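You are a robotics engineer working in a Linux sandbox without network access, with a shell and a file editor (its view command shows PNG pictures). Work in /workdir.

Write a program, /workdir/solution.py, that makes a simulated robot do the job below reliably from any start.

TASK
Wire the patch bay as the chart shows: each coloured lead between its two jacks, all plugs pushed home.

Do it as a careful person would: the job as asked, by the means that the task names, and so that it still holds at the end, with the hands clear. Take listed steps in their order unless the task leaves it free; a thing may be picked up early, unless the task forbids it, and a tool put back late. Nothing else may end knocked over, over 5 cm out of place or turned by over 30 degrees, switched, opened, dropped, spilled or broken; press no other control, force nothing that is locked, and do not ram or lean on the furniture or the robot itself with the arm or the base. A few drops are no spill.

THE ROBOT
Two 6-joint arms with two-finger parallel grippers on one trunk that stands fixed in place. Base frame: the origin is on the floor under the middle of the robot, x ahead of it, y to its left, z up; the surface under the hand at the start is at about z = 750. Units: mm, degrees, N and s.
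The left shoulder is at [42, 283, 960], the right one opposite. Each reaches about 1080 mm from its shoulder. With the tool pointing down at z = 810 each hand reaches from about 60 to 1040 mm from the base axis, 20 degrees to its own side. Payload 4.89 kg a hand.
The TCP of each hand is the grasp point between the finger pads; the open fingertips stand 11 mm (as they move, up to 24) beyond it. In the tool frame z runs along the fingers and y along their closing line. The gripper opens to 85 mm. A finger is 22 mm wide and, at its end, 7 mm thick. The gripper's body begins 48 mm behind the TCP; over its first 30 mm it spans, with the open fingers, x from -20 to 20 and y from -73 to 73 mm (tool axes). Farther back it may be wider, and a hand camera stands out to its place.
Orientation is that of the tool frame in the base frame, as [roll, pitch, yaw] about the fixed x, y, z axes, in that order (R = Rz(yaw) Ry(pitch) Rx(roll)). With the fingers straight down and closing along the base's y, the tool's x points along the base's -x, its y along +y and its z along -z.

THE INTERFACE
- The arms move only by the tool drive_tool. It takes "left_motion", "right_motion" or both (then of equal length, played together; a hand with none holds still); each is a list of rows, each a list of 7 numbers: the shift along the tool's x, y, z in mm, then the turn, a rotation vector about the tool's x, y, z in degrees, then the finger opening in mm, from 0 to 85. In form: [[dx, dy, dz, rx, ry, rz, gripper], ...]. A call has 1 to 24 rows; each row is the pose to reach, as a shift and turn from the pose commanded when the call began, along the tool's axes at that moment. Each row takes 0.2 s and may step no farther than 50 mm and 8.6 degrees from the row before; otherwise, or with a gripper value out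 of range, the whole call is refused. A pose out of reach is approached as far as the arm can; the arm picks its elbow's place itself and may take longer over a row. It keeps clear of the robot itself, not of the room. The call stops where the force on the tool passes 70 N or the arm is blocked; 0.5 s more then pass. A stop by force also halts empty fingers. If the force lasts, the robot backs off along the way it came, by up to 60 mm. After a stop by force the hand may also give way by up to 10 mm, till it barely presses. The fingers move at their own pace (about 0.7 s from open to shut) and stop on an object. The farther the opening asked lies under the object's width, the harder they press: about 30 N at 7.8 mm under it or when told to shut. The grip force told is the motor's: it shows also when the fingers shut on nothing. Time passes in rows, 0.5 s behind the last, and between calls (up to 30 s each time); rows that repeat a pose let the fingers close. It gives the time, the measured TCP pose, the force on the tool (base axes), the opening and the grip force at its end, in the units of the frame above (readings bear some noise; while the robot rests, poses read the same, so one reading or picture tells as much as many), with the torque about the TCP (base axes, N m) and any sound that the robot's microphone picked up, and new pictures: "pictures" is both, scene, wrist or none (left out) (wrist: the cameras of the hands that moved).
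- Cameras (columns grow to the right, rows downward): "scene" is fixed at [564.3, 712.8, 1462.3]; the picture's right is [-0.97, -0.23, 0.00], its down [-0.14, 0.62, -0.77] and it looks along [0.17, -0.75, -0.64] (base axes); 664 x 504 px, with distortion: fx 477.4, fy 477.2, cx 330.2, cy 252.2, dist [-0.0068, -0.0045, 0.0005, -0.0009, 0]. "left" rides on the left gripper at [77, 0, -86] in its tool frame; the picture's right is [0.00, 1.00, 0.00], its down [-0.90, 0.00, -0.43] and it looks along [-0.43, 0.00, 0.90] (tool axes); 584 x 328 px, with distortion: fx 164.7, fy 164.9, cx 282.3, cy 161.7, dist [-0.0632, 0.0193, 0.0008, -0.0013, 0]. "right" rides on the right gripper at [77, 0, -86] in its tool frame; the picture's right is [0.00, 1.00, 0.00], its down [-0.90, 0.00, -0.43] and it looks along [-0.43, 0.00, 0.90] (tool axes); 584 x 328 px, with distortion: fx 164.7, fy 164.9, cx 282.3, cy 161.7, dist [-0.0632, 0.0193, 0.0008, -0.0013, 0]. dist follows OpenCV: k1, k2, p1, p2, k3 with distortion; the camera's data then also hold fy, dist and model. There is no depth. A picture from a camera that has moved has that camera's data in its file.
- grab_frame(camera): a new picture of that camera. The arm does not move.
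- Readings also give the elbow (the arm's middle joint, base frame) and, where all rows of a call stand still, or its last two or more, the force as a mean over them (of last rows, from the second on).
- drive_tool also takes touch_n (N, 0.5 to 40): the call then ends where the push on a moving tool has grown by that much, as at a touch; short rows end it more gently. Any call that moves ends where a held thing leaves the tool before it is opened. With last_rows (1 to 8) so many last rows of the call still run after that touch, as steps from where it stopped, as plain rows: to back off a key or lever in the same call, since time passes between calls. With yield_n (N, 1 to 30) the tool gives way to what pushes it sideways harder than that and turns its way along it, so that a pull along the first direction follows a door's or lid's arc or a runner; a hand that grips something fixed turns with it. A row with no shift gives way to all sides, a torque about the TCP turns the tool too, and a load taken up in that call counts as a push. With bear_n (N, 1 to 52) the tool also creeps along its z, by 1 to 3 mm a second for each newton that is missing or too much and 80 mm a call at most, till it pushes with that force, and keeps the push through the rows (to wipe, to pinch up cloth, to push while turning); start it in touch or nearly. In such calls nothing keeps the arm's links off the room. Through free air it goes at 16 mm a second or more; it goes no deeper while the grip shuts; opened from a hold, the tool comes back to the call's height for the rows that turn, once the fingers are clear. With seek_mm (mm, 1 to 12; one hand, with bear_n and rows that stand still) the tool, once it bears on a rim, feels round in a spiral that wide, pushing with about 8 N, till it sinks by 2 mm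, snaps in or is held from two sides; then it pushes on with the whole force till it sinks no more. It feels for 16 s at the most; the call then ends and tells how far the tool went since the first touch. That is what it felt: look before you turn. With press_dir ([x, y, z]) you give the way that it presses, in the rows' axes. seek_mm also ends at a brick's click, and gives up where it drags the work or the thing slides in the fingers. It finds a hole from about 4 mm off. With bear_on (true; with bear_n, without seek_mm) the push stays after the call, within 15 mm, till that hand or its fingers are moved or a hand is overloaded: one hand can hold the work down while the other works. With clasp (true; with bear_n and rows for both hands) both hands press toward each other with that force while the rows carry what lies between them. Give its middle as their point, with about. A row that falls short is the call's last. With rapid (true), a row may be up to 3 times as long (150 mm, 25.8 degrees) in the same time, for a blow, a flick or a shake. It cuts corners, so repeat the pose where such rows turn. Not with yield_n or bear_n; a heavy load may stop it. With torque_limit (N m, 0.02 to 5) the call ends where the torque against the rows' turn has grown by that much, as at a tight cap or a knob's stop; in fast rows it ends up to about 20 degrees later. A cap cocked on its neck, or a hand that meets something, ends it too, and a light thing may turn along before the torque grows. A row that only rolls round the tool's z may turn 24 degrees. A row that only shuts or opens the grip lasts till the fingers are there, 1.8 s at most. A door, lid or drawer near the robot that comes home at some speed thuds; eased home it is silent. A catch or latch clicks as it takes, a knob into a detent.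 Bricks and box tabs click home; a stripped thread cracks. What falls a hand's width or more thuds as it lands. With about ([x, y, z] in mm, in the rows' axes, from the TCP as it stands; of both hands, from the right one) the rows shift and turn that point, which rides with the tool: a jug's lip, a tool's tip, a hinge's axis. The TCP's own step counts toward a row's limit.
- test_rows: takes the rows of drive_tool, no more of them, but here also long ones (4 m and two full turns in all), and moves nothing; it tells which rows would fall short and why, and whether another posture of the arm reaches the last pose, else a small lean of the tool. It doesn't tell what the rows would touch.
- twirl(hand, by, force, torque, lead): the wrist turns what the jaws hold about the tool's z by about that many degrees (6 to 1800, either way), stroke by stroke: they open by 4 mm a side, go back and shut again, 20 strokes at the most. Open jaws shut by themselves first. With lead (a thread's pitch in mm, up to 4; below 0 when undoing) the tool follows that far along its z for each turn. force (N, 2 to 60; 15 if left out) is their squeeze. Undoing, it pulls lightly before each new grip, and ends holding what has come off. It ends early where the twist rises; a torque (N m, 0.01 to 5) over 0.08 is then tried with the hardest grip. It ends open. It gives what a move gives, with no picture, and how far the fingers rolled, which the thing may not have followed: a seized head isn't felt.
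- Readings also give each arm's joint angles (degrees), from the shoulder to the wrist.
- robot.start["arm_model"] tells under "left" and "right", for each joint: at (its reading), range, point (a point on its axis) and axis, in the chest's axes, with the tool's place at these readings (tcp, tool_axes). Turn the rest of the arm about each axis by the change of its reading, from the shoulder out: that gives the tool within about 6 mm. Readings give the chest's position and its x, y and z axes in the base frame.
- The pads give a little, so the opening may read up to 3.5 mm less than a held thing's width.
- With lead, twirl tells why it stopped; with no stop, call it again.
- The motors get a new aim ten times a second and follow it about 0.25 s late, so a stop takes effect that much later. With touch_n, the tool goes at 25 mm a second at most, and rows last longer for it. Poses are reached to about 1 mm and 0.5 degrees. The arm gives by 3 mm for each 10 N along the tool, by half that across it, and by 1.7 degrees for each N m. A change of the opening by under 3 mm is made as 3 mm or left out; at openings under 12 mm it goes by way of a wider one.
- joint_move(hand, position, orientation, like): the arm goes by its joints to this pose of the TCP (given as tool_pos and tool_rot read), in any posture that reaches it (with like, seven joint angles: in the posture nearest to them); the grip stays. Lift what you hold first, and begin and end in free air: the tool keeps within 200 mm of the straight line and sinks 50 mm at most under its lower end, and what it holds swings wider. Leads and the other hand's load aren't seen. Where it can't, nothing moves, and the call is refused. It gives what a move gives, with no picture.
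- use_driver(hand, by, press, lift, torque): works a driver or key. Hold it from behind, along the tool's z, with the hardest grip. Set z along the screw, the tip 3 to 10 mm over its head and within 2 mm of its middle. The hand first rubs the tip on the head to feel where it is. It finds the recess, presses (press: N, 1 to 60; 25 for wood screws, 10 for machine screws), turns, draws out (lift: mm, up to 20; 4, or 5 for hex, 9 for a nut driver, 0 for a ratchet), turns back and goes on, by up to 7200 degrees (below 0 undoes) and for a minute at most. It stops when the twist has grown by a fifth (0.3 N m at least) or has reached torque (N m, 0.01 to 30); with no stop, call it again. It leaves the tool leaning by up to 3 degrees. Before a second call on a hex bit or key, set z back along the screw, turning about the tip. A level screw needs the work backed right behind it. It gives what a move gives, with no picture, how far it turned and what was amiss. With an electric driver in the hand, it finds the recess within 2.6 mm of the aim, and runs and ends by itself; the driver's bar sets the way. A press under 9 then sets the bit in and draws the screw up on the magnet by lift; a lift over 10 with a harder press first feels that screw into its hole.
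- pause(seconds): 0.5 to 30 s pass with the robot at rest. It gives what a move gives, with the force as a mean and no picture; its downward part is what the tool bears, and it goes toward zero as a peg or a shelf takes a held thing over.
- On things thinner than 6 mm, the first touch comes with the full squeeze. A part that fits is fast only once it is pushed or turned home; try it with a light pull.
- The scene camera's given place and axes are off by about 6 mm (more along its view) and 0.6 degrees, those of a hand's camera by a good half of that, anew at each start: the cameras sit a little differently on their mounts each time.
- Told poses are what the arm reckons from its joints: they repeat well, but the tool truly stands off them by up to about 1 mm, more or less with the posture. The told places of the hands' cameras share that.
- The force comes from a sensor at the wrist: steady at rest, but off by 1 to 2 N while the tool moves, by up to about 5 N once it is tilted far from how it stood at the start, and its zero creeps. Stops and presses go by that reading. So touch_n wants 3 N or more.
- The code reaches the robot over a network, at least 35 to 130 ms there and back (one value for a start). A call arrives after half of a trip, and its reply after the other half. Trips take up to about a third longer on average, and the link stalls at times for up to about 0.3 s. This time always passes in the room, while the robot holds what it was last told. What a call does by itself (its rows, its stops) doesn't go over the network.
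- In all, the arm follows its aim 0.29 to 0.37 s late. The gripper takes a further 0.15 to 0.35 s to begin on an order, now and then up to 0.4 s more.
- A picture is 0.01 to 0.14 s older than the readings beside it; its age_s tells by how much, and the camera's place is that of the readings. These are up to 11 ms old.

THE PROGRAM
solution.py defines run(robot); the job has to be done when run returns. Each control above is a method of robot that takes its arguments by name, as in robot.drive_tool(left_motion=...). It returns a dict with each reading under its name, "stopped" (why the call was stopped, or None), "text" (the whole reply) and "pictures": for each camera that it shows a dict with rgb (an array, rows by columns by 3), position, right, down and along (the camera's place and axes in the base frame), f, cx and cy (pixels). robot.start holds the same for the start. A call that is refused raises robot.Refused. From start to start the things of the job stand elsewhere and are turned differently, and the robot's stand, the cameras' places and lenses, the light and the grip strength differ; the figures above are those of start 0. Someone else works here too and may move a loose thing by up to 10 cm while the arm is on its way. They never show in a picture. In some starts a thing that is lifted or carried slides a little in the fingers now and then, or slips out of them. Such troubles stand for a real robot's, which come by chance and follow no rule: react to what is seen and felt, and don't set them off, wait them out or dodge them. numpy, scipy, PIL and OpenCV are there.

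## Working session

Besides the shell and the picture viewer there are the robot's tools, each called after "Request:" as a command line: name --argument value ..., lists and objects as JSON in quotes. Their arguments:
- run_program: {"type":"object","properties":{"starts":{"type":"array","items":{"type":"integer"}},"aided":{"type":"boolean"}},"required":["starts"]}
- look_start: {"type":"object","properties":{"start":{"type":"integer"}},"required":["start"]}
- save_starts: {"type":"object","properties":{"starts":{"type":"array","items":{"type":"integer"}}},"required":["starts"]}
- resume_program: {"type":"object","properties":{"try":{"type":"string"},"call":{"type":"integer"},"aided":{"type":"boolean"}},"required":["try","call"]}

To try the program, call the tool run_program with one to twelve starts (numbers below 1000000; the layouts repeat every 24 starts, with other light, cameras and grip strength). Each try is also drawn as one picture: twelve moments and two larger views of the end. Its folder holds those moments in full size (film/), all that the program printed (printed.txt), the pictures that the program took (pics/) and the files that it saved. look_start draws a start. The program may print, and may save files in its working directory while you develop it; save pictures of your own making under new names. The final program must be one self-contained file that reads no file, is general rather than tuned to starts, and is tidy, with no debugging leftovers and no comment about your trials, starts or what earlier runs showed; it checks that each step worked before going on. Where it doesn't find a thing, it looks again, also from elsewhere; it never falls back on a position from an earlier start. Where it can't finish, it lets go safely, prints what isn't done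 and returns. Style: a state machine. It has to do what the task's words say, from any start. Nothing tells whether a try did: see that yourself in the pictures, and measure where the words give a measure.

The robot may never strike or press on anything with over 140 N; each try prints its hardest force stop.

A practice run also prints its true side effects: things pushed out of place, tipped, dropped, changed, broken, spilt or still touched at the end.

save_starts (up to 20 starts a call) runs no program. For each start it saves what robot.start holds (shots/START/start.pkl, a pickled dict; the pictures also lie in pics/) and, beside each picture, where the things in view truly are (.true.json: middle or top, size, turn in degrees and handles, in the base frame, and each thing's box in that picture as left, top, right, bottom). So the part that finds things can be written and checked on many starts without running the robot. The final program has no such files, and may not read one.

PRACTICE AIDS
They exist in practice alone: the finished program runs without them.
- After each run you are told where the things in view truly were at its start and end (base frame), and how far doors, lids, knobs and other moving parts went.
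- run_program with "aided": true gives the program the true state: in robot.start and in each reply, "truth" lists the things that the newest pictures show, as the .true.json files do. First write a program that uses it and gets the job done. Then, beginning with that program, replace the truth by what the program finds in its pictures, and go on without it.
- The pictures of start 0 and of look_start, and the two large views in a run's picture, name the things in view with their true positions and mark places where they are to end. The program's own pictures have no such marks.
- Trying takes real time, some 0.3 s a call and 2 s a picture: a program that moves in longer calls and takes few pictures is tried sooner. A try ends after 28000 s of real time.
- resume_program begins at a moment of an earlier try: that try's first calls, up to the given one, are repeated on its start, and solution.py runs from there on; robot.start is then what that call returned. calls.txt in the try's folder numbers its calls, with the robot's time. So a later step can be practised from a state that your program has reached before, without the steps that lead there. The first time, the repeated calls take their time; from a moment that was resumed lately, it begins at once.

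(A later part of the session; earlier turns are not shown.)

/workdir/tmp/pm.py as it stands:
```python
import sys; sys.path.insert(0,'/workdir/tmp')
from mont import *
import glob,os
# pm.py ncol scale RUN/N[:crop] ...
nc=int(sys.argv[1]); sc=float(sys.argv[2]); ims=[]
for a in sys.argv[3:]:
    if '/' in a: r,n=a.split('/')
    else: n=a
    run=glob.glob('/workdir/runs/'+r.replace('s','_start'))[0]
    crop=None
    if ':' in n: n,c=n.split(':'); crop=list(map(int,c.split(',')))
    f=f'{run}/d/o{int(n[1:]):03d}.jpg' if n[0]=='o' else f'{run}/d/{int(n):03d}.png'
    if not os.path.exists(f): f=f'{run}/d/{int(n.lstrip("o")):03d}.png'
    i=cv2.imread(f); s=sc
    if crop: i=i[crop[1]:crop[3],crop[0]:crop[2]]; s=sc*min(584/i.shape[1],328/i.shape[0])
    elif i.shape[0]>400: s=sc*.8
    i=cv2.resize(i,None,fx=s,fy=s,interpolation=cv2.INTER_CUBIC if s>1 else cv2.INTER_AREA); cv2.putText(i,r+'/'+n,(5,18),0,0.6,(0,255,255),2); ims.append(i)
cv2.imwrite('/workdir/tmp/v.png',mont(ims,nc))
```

```bash
cd /workdir; tmp/sb 025 | cut -c1-200 | head -60; cut -c1-170 runs/025_start116/log.txt | head -30
```

```text
025_start98 snaps 14 3185.9 s END real 3644
    land_second white: hanging plug has caught on something p120,130,140
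    bring_second purple: tug stopped in row 16 (l [ 0.1  0.6 -0.3] [-0.2  p187
    bring_first orange: lead hangs wrong way round p201,209
025_start101 snaps 15 3186.2 s END real 3872
    unplug yellow: sound ['heard: pop'] p85
    unplug orange: sound ['heard: pop'] p238
    choose_lead orange: tug stopped in row 4 (ri [-2.   3.1 -2.2] [-0.3  p245
    choose_lead orange: a cord holds hand back p245
    choose_lead orange: tug stopped in row 2 (ri [-2.   6.  -2.4] [-2.1  p245
    choose_lead orange: a cord holds hand back p245
    unplug orange: sound ['heard: pop'] p263
    unplug orange: tug stopped in row 9 (ri [-0.6  0.8 -1.9] [-0.5  p263
    unplug orange: tug stopped in row 7 (ri [-0.9  1.3 -3.6] [ 0.3  p263
    unplug orange: a cord holds hand back p263
    recover orange: tug stopped in row 7 (ri [-1.6  1.6 -2.9] [-0.1  p263
    recover orange: a cord holds hand back p263
    recover orange: tug stopped in row 7 (ri [-1.1  1.8 -3.1] [ 0.3  p263
    recover orange: a cord holds hand back p263
    recover orange: tug stopped in row 6 (ri [-1.1  1.8 -2.9] [-0.2  p263
    recover orange: a cord holds hand back p263
    find_lead orange: there is no place to look from p273,275
    clear_neighbour orange: lead cannot be taken hold of p300
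    recover orange: ABORT p300
025_start103 snaps 14 2781.3 s END real 3090
    bring_first orange: lead hangs wrong way round p171,184
025_start105 snaps 15 3381.9 s END real 3990
    land_second orange: hanging plug has caught on something p179,189
    unplug orange: sound ['heard: pop'] p208
    land_second orange: hanging plug has caught on something p212
    recover orange: tug stopped in row 23 (r [-0.3  0.2 -0.5] [-0.4  p212
    land_second orange: hanging plug has caught on something p234
025_start106 snaps 14 2792.3 s END real 3371
    land_second blue: no free way was found p50
    choose_lead orange: tug stopped in row 7 (ri [ 0.2  0.2 -2. ] [-0.2  p195
    choose_lead orange: a cord holds hand back p195
025_start107 snaps 15 2806.2 s END real 3324
    unplug yellow: sound ['heard: pop'] p105
    bring_first orange: lead hangs wrong way round p204
025_start111 snaps 14 2798.4 s END real 3436
025_start113 snaps 2 505.0 s END real 528
    clear_neighbour blue: lead cannot be taken hold of p39,46,50,54,58
    clear_neighbour blue: yellow lead is not where it was p63
    clear_neighbour blue: lead cannot be taken hold of p67,71
    find_lead yellow: yellow lead is not where it was p80
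    recover yellow: ABORT p80
025_start115 snaps 5 974.4 s END real 1077
    find_lead yellow: yellow lead is not where it was p71,73,75,77,79,81,83,85
    bring_second green: fingers stopped at 0 mm p107
    recover green: ABORT p107
025_start116 snaps 0 146.6 s END real 173
    survey None: bay or chart could not be made out p12,24,36
025_start117 snaps 16 2856.4 s END real 3415
    bring_second red: tug stopped in row 22 (l [ 0.  -0.  -0.6] [ 0.2  p61
    choose_lead purple: tug stopped in row 7 (ri [-0.5  0.2 -0.9] [-0.2  p157
    choose_lead purple: tug stopped in row 5 (ri [-0.3  0.2 -0.7] [-0.1  p157
    choose_lead purple: tug stopped in row 6 (ri [-0.4 -0.  -0.2] [-0.6  p157
    choose_lead purple: tug stopped in row 6 (ri [-0.4 -0.2 -0.8] [-0.2  p157
    choose_lead purple: a cord holds hand back p157
    unplug orange: sound ['heard: pop'] p193,207
[   0.0 c0 p0] STATE survey None
[   0.0 c0 p0]     route  left [0, 1] [(1.6, 0.1)]
[   5.9 c2 p0]     route  right [0, 3, 1] [(2.0, 1.5), (0.9, 0.1)]
[  10.8 c5 p1]    fixtures: chart [1082.  -54.  750.] -96.2 0.346
[  10.8 c5 p1]    fixtures: bay [868. -89. 802.] -90.2 0.035 0.0
[  10.8 c6 p2]    fixtures: chart [1079.  -54.  750.] -96.2 0.35
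[  10.8 c6 p2]    fixtures: bay [868. -89. 802.] -90.2 0.035 0.035
[  10.8 c6 p2]    look_at left [5.7, 6.0] [ 681.  440. 1010.]
[  10.8 c6 p2]     route  left [0, 1] [(1.3, 0.1)]
[  14.7 c7 p2]     tare left [-3.   1.8 -2.9] 2
[  14.7 c8 p3]    fixtures: chart [1082.  -57.  750.] -98.2 0.257
[  14.7 c8 p3]    fixtures: bay [606.  13. 802.] -90.2 0.01 -0.006
[  14.7 c8 p3]    look_at left [5.6, 7.6] [930. 397. 932.]
[  14.7 c8 p3]     route  left [0, 1] [(0.9, 0.1)]
[  17.3 c10 p4]    fixtures: chart [1154.   15.  750.] -126.2 0.12
[  17.3 c10 p4]    fixtures: bay [872. -95. 802.] -90.2 0.01 0.009
[  17.3 c10 p4]    look_at left [5.8, 5.9] [659. 199. 932.]
[  17.3 c10 p4]     route  left [0, 16, 1] [(1.0, 0.1), (0.5, 0.1)]
[  21.1 c12 p5]    fixtures: chart [1085.  -48.  750.] -100.2 0.184
[  21.1 c12 p5]    fixtures: bay [652. 149. 802.] -113.2 0.005 -0.001
[  21.1 c12 p5]    look_at left [6.5, 7.0] [972. 380. 883.]
[  21.1 c12 p5]     route  left [0, 10, 1] [(0.5, 0.1), (1.6, 0.1)]
[  28.6 c15 p6]    fixtures: chart [932. 231. 750.] -74.2 0.171
[  28.6 c15 p6]    fixtures: bay [876. -97. 802.] -89.2 0.016 -0.003
[  28.6 c15 p6]    look_at left [6.1, 5.9] [ 680.   42. 1010.]
[  28.6 c15 p6]     route  left [0, 15, 13, 1] [(0.5, 0.1), (1.4, 0.2), (0.7, 0.1)]
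[  34.2 c17 p7]    fixtures: chart [1085.  -45.  750.] -98.2 0.234
[  34.2 c17 p7]    fixtures: bay [872. -97. 802.] -90.2 0.032 -0.004
[  34.2 c17 p7]    look_at left [6.7, 6.7] [ 870.  -22. 1086.]
[  34.2 c17 p7]     route  left [0, 3, 1] [(0.4, 0.1), (0.7, 0.1)]
```

```bash
cd /workdir && python3 tmp/pm.py 3 1.1 025s116/1 7 9 025s115/1 70 71 025s113/1 38 62; sed -n 1,135p parts/c_view.py
```

```text
# ------------------------------------------------------------------- pictures

MAT_TINT = np.array([0.905, 1.0, 0.81])
HUES = {"red": (3, 9), "orange": (25, 8), "yellow": (47, 10), "green": (135, 22),
        "blue": (218, 20), "purple": (278, 25)}
COLOURS = list(HUES) + ["white"]
CAMERA_AXES = spin([0.0, -CAMERA_TILT, 0.0]) @ np.array([[0, -1.0, 0], [1, 0, 0], [0, 0, 1]])


def mat_pixels(hsv):
    return (hsv[..., 0] > 60) & (hsv[..., 0] < 170) & (hsv[..., 1] > 0.08) & (hsv[..., 1] < 0.4) & (hsv[..., 2] > 0.14)


class Camera:
    """What is learnt of one camera: its colour cast and how it truly sits on its mount."""

    def __init__(self, name, picture):
        self.name = name
        self.mount = np.zeros(6)
        self.gain, self.mat_level, self.mat_share = np.ones(3, np.float32), 0.45, 0.0
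        self.balance(picture["rgb"])

    def balance(self, rgb):
        smooth = cv2.blur(rgb.astype(np.float32) / 255, (7, 7))
        mat = mat_pixels(cv2.cvtColor(smooth, cv2.COLOR_RGB2HSV))
        if mat.mean() > 0.05:
            tint = np.median(smooth[mat] / smooth[mat][:, 1:2], axis=0)
            self.mat_level = float(np.median(smooth[mat][:, 1]))
            if mat.mean() > 0.6 * self.mat_share:
                self.gain, self.mat_share = (MAT_TINT / tint).astype(np.float32), max(mat.mean(), self.mat_share)


class View:
    """One picture, with its geometry and the colours found in it."""

    def __init__(self, camera, picture, opening=None):
        self.camera = camera
        camera.balance(picture["rgb"])
        self.rgb = picture["rgb"].astype(np.float32) / 255 * camera.gain
        self.mat_level = camera.mat_level
        self.grey = self.rgb.mean(-1)
        self.hsv = cv2.cvtColor(cv2.GaussianBlur(self.rgb, (0, 0), 0.6), cv2.COLOR_RGB2HSV)
        self.told_place = np.array(picture["position"], float)
        self.told_axes = frame(picture["along"], picture["right"])
        self.focal = np.array([picture["f"], picture.get("fy", picture["f"])], float)
        self.centre = np.array([picture["cx"], picture["cy"]], float)
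        self.dist = np.array(picture.get("dist", np.zeros(5)), float)
        self.masks, self.layers = {}, {}
        self.on_chart = self.on_bay = np.zeros(self.grey.shape, np.float32)
        self.clear = np.ones(self.grey.shape, np.float32)
        if opening is not None:
            self._blank_fingers(opening)

    def _blank_fingers(self, opening):
        axes, place = CAMERA_AXES @ spin(self.camera.mount[3:]), CAMERA_AT + CAMERA_AXES @ self.camera.mount[:3]
        blocked = np.zeros(self.grey.shape, np.uint8)
        for part in hand_parts(opening):
            local = (part - place) @ axes
            local[:, 2] = np.maximum(local[:, 2], 12.0)
            corners = local[:, :2] / local[:, 2:]
            corners = np.where(np.linalg.norm(corners, axis=1, keepdims=True) < 2, self._pixels(local),
                               self.centre + 0.95 * self.focal * corners)
            cv2.fillConvexPoly(blocked, cv2.convexHull(corners.round().astype(np.int32)), 1)
        dark = cv2.dilate((self.hsv[..., 2] < 0.22).astype(np.uint8), np.ones((3, 3), np.uint8))
        blocked = cv2.erode(blocked, np.ones((5, 5), np.uint8)) | cv2.dilate(blocked, np.ones((9, 9), np.uint8)) & dark
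        self.clear[blocked > 0] = 0.0

    def pose(self, mount=None):
        mount = self.camera.mount if mount is None else mount
        return self.told_place + self.told_axes @ mount[:3], self.told_axes @ spin(mount[3:])

    def _pixels(self, local):
        xy = np.clip(local[..., :2] / np.maximum(local[..., 2:], 1e-3), -2.6, 2.6)
        x, y = xy[..., 0], xy[..., 1]
        k1, k2, p1, p2, k3 = self.dist
        r = x * x + y * y
        scale = np.maximum(1 + r * (k1 + r * (k2 + r * k3)), 0.8)
        bent = np.stack([x * scale + 2 * p1 * x * y + p2 * (r + 2 * x * x),
                         y * scale + p1 * (r + 2 * y * y) + 2 * p2 * x * y], -1)
        return np.where(local[..., 2:] > 1.0, bent * self.focal + self.centre, -1e4)

    def project(self, points, mount=None):
        place, axes = self.pose(mount)
        return self._pixels((np.asarray(points, float) - place) @ axes)

    def cover(self, points, border=2):
        """The pixels that a convex body with these points on it covers."""
        place, axes = self.pose()
        local = (points - place) @ axes
        local = local[np.linalg.norm(local[:, :2], axis=1) < 2.6 * local[:, 2]]
        covered = np.zeros(self.grey.shape, np.uint8)
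        if len(local) > 2:
            cv2.fillConvexPoly(covered, cv2.convexHull(self._pixels(local).round().astype(np.int32)), 1)
        return cv2.dilate(covered, np.ones((2 * border + 1,) * 2, np.uint8)).astype(np.float32)

    def sample(self, points, *images):
        """The images' values where the points show; 0 outside the picture."""
        uv = self.project(points).astype(np.float32)
        shape, count = uv.shape[:-1], uv[..., 0].size
        uv = np.pad(uv.reshape(-1, 2), ((0, -count % 256), (0, 0))).reshape(-1, 256, 2)
        values = [cv2.remap(image, uv, None, cv2.INTER_LINEAR).reshape((-1,) + image.shape[2:])[:count]
                  .reshape(shape + image.shape[2:]) for image in images]
        return values[0] if len(values) == 1 else values

    def core_hue(self):
        """The hue of the most vivid pixels nearby; the blurred edge of one lead may have the hue of another."""
        weight = (self.hsv[..., 1:2] * self.hsv[..., 2:] ** 0.5) ** 5 + 1e-7
        vivid = cv2.GaussianBlur(self.rgb * weight, (0, 0), 1.0) / cv2.GaussianBlur(weight, (0, 0), 1.0)[..., None]
        return cv2.cvtColor(vivid, cv2.COLOR_RGB2HSV)[..., 0]

    def mask(self, colour):
        """How well each pixel fits a lead's colour, from 0 to 1."""
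        if colour not in self.masks:
            hue, saturation, value = np.moveaxis(self.hsv, -1, 0)
            if colour == "shaded white":
                red, green, blue = np.moveaxis(cv2.GaussianBlur(self.rgb, (0, 0), 0.8) + 0.002, -1, 0)
                fit = (ramp(np.abs(red / green - 1.03), 0.1, 0.05) * ramp(np.abs(blue / red - 0.89), 0.11, 0.06)
                       * ramp(green / self.mat_level, 0.35, 0.55))
                fit = np.maximum(fit, self.mask("white"))
            elif colour == "white":
                red, green, blue = np.moveaxis(cv2.GaussianBlur(self.rgb, (0, 0), 0.6), -1, 0)
                level = np.minimum(np.minimum(red, green), blue) / self.mat_level
                above = cv2.morphologyEx(level, cv2.MORPH_TOPHAT, cv2.getStructuringElement(cv2.MORPH_ELLIPSE, (29, 29)))
                greenness = 1 - (red + blue) / np.maximum(2 * green, 0.02)
                fit = ramp(above, 0.15, 0.55) * ramp(saturation, 0.32, 0.22) * ramp(greenness, 0.125, 0.085)
            else:
                middle, width = HUES[colour]
                chroma = saturation * value / (value + 0.03)
                off = np.maximum(np.abs(wrap(hue - middle)), np.abs(wrap(self.core_hue - middle)))
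                fit = ramp(off, 1.5 * width, width) * ramp(value, 0.05, 0.11)
                fit = fit * (ramp(chroma, 0.26, 0.46) if colour == "green" else ramp(chroma, 0.16, 0.46))
            self.masks[colour] = fit.astype(np.float32)
        return self.masks[colour]
```

View /workdir/tmp/v.png

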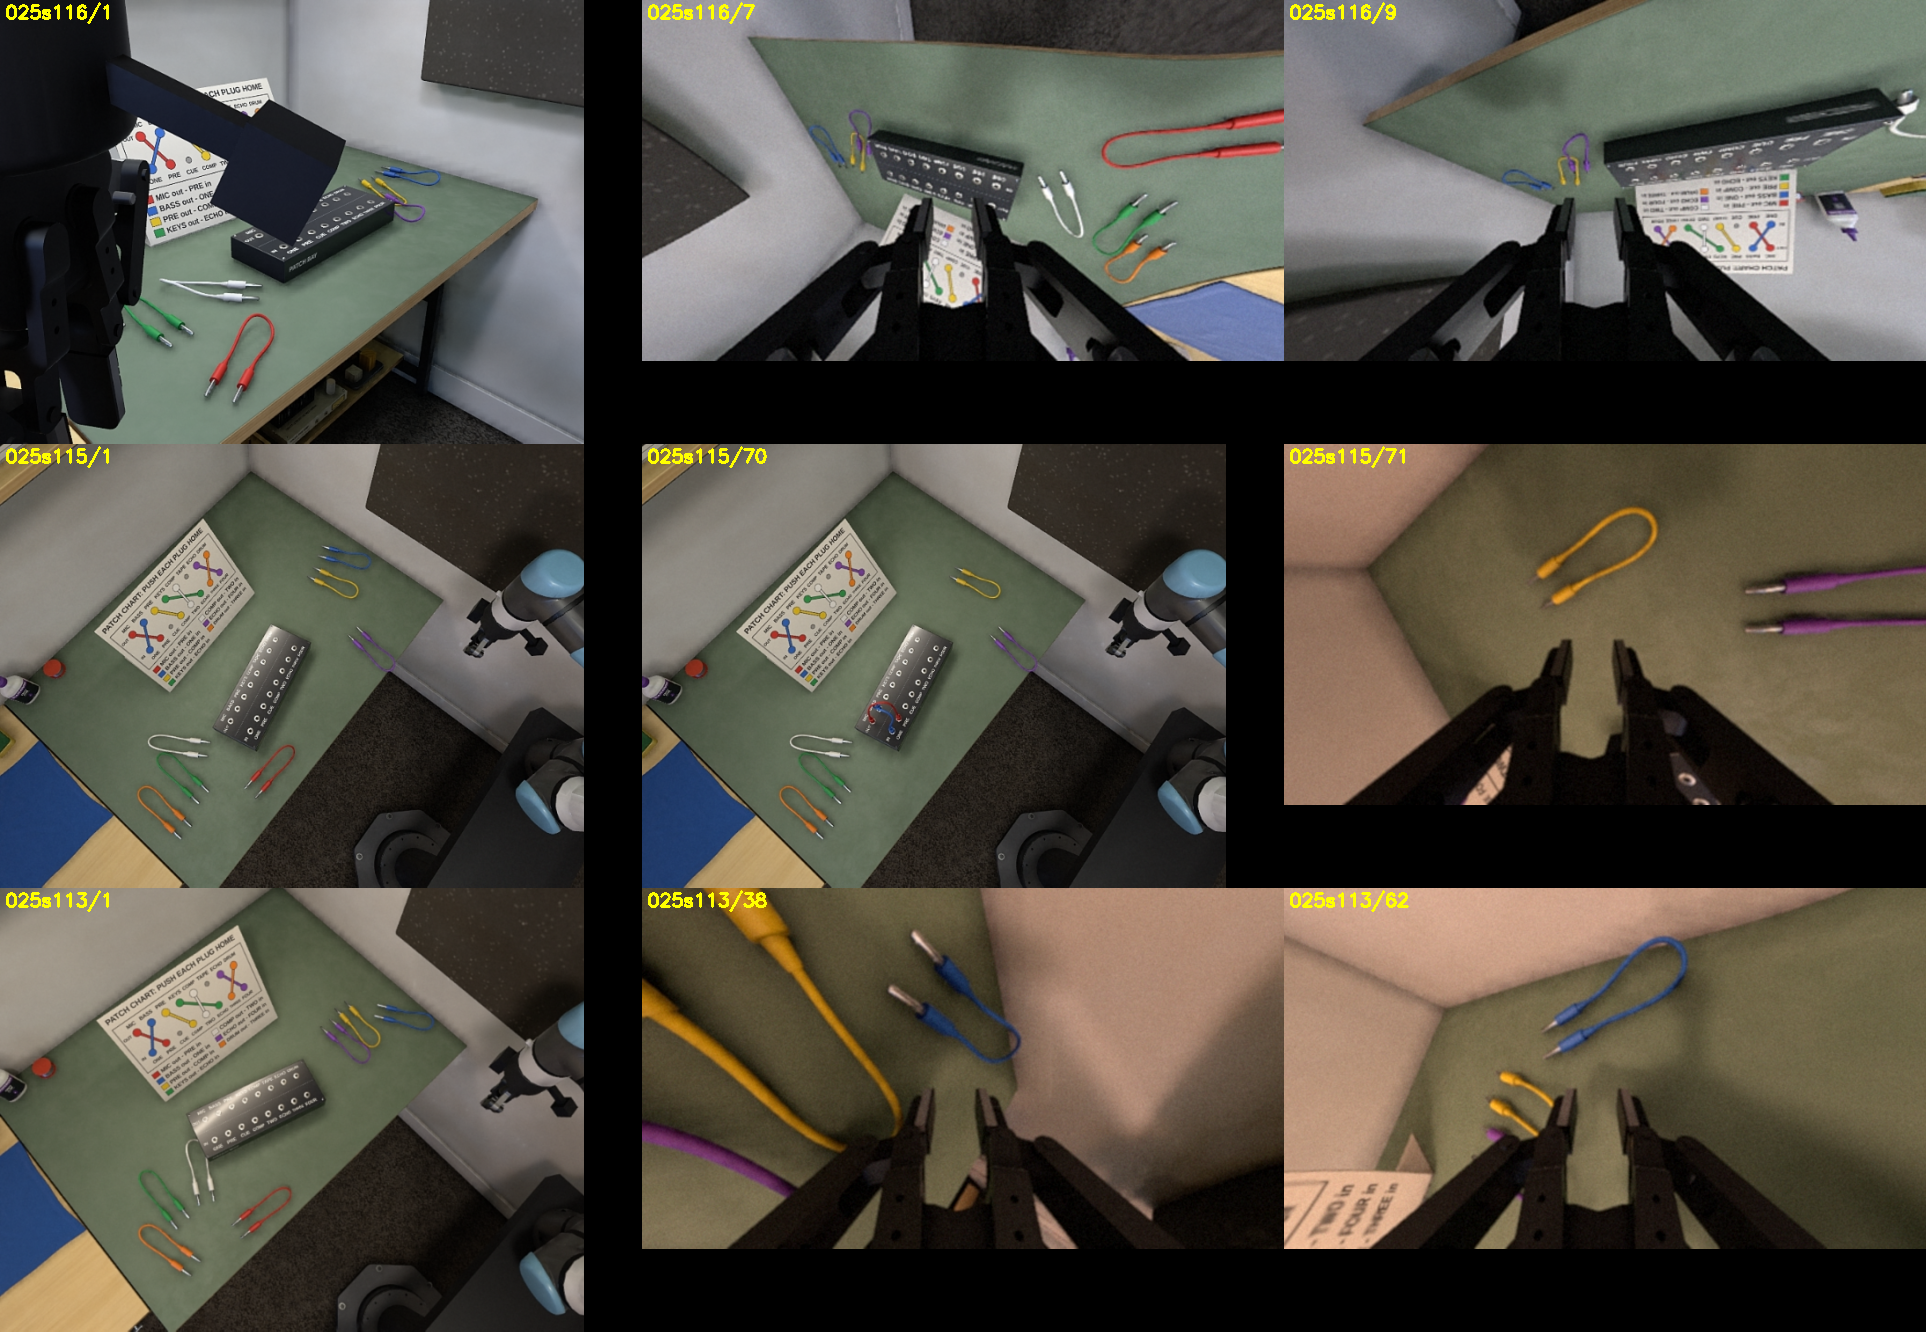

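```bash
cd /workdir && mkdir -p bak/r025 && cp parts/* bak/r025/ && wc -l parts/* && cat parts/c_view.py
```

```text
   206 parts/a_base.py
    82 parts/b_hand.py
   161 parts/c_view.py
   233 parts/d_room.py
   349 parts/e_leads.py
   170 parts/f_arm.py
   342 parts/g_space.py
   378 parts/h_plan.py
   116 parts/i_seat.py
   220 parts/j_work.py
   559 parts/k_job.py
  2816 total

# ------------------------------------------------------------------- pictures

MAT_TINT = np.array([0.905, 1.0, 0.81])
HUES = {"red": (3, 9), "orange": (25, 8), "yellow": (47, 10), "green": (135, 22),
        "blue": (218, 20), "purple": (278, 25)}
COLOURS = list(HUES) + ["white"]
CAMERA_AXES = spin([0.0, -CAMERA_TILT, 0.0]) @ np.array([[0, -1.0, 0], [1, 0, 0], [0, 0, 1]])


def mat_pixels(hsv):
    return (hsv[..., 0] > 60) & (hsv[..., 0] < 170) & (hsv[..., 1] > 0.08) & (hsv[..., 1] < 0.4) & (hsv[..., 2] > 0.14)


class Camera:
    """What is learnt of one camera: its colour cast and how it truly sits on its mount."""

    def __init__(self, name, picture):
        self.name = name
        self.mount = np.zeros(6)
        self.gain, self.mat_level, self.mat_share = np.ones(3, np.float32), 0.45, 0.0
        self.balance(picture["rgb"])

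    def balance(self, rgb):
        smooth = cv2.blur(rgb.astype(np.float32) / 255, (7, 7))
        mat = mat_pixels(cv2.cvtColor(smooth, cv2.COLOR_RGB2HSV))
        if mat.mean() > 0.05:
            tint = np.median(smooth[mat] / smooth[mat][:, 1:2], axis=0)
            self.mat_level = float(np.median(smooth[mat][:, 1]))
            if mat.mean() > 0.6 * self.mat_share:
                self.gain, self.mat_share = (MAT_TINT / tint).astype(np.float32), max(mat.mean(), self.mat_share)


class View:
    """One picture, with its geometry and the colours found in it."""

    def __init__(self, camera, picture, opening=None):
        self.camera = camera
        camera.balance(picture["rgb"])
        self.rgb = picture["rgb"].astype(np.float32) / 255 * camera.gain
        self.mat_level = camera.mat_level
        self.grey = self.rgb.mean(-1)
        self.hsv = cv2.cvtColor(cv2.GaussianBlur(self.rgb, (0, 0), 0.6), cv2.COLOR_RGB2HSV)
        self.told_place = np.array(picture["position"], float)
        self.told_axes = frame(picture["along"], picture["right"])
        self.focal = np.array([picture["f"], picture.get("fy", picture["f"])], float)
        self.centre = np.array([picture["cx"], picture["cy"]], float)
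        self.dist = np.array(picture.get("dist", np.zeros(5)), float)
        self.masks, self.layers = {}, {}
        self.on_chart = self.on_bay = np.zeros(self.grey.shape, np.float32)
        self.clear = np.ones(self.grey.shape, np.float32)
        if opening is not None:
            self._blank_fingers(opening)

    def _blank_fingers(self, opening):
        axes, place = CAMERA_AXES @ spin(self.camera.mount[3:]), CAMERA_AT + CAMERA_AXES @ self.camera.mount[:3]
        blocked = np.zeros(self.grey.shape, np.uint8)
        for part in hand_parts(opening):
            local = (part - place) @ axes
            local[:, 2] = np.maximum(local[:, 2], 12.0)
            corners = local[:, :2] / local[:, 2:]
            corners = np.where(np.linalg.norm(corners, axis=1, keepdims=True) < 2, self._pixels(local),
                               self.centre + 0.95 * self.focal * corners)
            cv2.fillConvexPoly(blocked, cv2.convexHull(corners.round().astype(np.int32)), 1)
        dark = cv2.dilate((self.hsv[..., 2] < 0.22).astype(np.uint8), np.ones((3, 3), np.uint8))
        blocked = cv2.erode(blocked, np.ones((5, 5), np.uint8)) | cv2.dilate(blocked, np.ones((9, 9), np.uint8)) & dark
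        self.clear[blocked > 0] = 0.0

    def pose(self, mount=None):
        mount = self.camera.mount if mount is None else mount
        return self.told_place + self.told_axes @ mount[:3], self.told_axes @ spin(mount[3:])

    def _pixels(self, local):
        xy = np.clip(local[..., :2] / np.maximum(local[..., 2:], 1e-3), -2.6, 2.6)
        x, y = xy[..., 0], xy[..., 1]
        k1, k2, p1, p2, k3 = self.dist
        r = x * x + y * y
        scale = np.maximum(1 + r * (k1 + r * (k2 + r * k3)), 0.8)
        bent = np.stack([x * scale + 2 * p1 * x * y + p2 * (r + 2 * x * x),
                         y * scale + p1 * (r + 2 * y * y) + 2 * p2 * x * y], -1)
        return np.where(local[..., 2:] > 1.0, bent * self.focal + self.centre, -1e4)

    def project(self, points, mount=None):
        place, axes = self.pose(mount)
        return self._pixels((np.asarray(points, float) - place) @ axes)

    def cover(self, points, border=2):
        """The pixels that a convex body with these points on it covers."""
        place, axes = self.pose()
        local = (points - place) @ axes
        local = local[np.linalg.norm(local[:, :2], axis=1) < 2.6 * local[:, 2]]
        covered = np.zeros(self.grey.shape, np.uint8)
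        if len(local) > 2:
            cv2.fillConvexPoly(covered, cv2.convexHull(self._pixels(local).round().astype(np.int32)), 1)
        return cv2.dilate(covered, np.ones((2 * border + 1,) * 2, np.uint8)).astype(np.float32)

    def sample(self, points, *images):
        """The images' values where the points show; 0 outside the picture."""
        uv = self.project(points).astype(np.float32)
        shape, count = uv.shape[:-1], uv[..., 0].size
        uv = np.pad(uv.reshape(-1, 2), ((0, -count % 256), (0, 0))).reshape(-1, 256, 2)
        values = [cv2.remap(image, uv, None, cv2.INTER_LINEAR).reshape((-1,) + image.shape[2:])[:count]
                  .reshape(shape + image.shape[2:]) for image in images]
        return values[0] if len(values) == 1 else values

    def core_hue(self):
        """The hue of the most vivid pixels nearby; the blurred edge of one lead may have the hue of another."""
        weight = (self.hsv[..., 1:2] * self.hsv[..., 2:] ** 0.5) ** 5 + 1e-7
        vivid = cv2.GaussianBlur(self.rgb * weight, (0, 0), 1.0) / cv2.GaussianBlur(weight, (0, 0), 1.0)[..., None]
        return cv2.cvtColor(vivid, cv2.COLOR_RGB2HSV)[..., 0]

    def mask(self, colour):
        """How well each pixel fits a lead's colour, from 0 to 1."""
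        if colour not in self.masks:
            hue, saturation, value = np.moveaxis(self.hsv, -1, 0)
            if colour == "shaded white":
                red, green, blue = np.moveaxis(cv2.GaussianBlur(self.rgb, (0, 0), 0.8) + 0.002, -1, 0)
                fit = (ramp(np.abs(red / green - 1.03), 0.1, 0.05) * ramp(np.abs(blue / red - 0.89), 0.11, 0.06)
                       * ramp(green / self.mat_level, 0.35, 0.55))
                fit = np.maximum(fit, self.mask("white"))
            elif colour == "white":
                red, green, blue = np.moveaxis(cv2.GaussianBlur(self.rgb, (0, 0), 0.6), -1, 0)
                level = np.minimum(np.minimum(red, green), blue) / self.mat_level
                above = cv2.morphologyEx(level, cv2.MORPH_TOPHAT, cv2.getStructuringElement(cv2.MORPH_ELLIPSE, (29, 29)))
                greenness = 1 - (red + blue) / np.maximum(2 * green, 0.02)
                fit = ramp(above, 0.15, 0.55) * ramp(saturation, 0.32, 0.22) * ramp(greenness, 0.125, 0.085)
            else:
                middle, width = HUES[colour]
                chroma = saturation * value / (value + 0.03)
                off = np.maximum(np.abs(wrap(hue - middle)), np.abs(wrap(self.core_hue - middle)))
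                fit = ramp(off, 1.5 * width, width) * ramp(value, 0.05, 0.11)
                fit = fit * (ramp(chroma, 0.26, 0.46) if colour == "green" else ramp(chroma, 0.16, 0.46))
            self.masks[colour] = fit.astype(np.float32)
        return self.masks[colour]

    def layer(self, colour, low=False):
        """A colour's mask and where it can be trusted; `low` is for things on the table, which the bay may hide."""
        if (colour, low) not in self.layers:
            others = np.max([self.mask(other) for other in HUES if other != colour], axis=0)
            solid = cv2.erode(others, np.ones((3, 3), np.uint8))
            known = self.clear * (1 - self.on_chart) * (1 - low * self.on_bay) * ramp(solid, 0.9, 0.6)
            own = self.mask("shaded white" if colour == "white" and not low else colour)
            self.layers[colour, low] = np.dstack([cv2.GaussianBlur(own, (0, 0), 0.7), known]).astype(np.float32)
        return self.layers[colour, low]

    def shades(self):
        """Brightness and tint, scaled so that a step of 1 is a clear edge; then how white a pixel is, and whether it shows."""
        red, green, blue = np.moveaxis(np.log(cv2.GaussianBlur(self.rgb, (0, 0), 0.6) + 0.03), -1, 0)
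        tints = cv2.GaussianBlur(np.dstack([red - blue, red + blue - 2 * green]), (0, 0), 0.8)
        white = (ramp(np.abs(tints[..., 0] - 0.06), 0.26, 0.14) * ramp(np.abs(tints[..., 1] + 0.04), 0.22, 0.12)
                 * ramp(self.grey / self.mat_level, 0.35, 0.6))
        return np.dstack([3.0 * green, 6.0 * tints, white * self.clear]).astype(np.float32)


def plane_grid(centre, axes, half, step):
    """Points on a plane; the first index runs along axes[:, 0], the second along axes[:, 1]."""
    a, b = (np.arange(-round(h / step), round(h / step) + 1) * step for h in half)
    return centre + a[:, None, None] * axes[:, 0] + b[None, :, None] * axes[:, 1]
```

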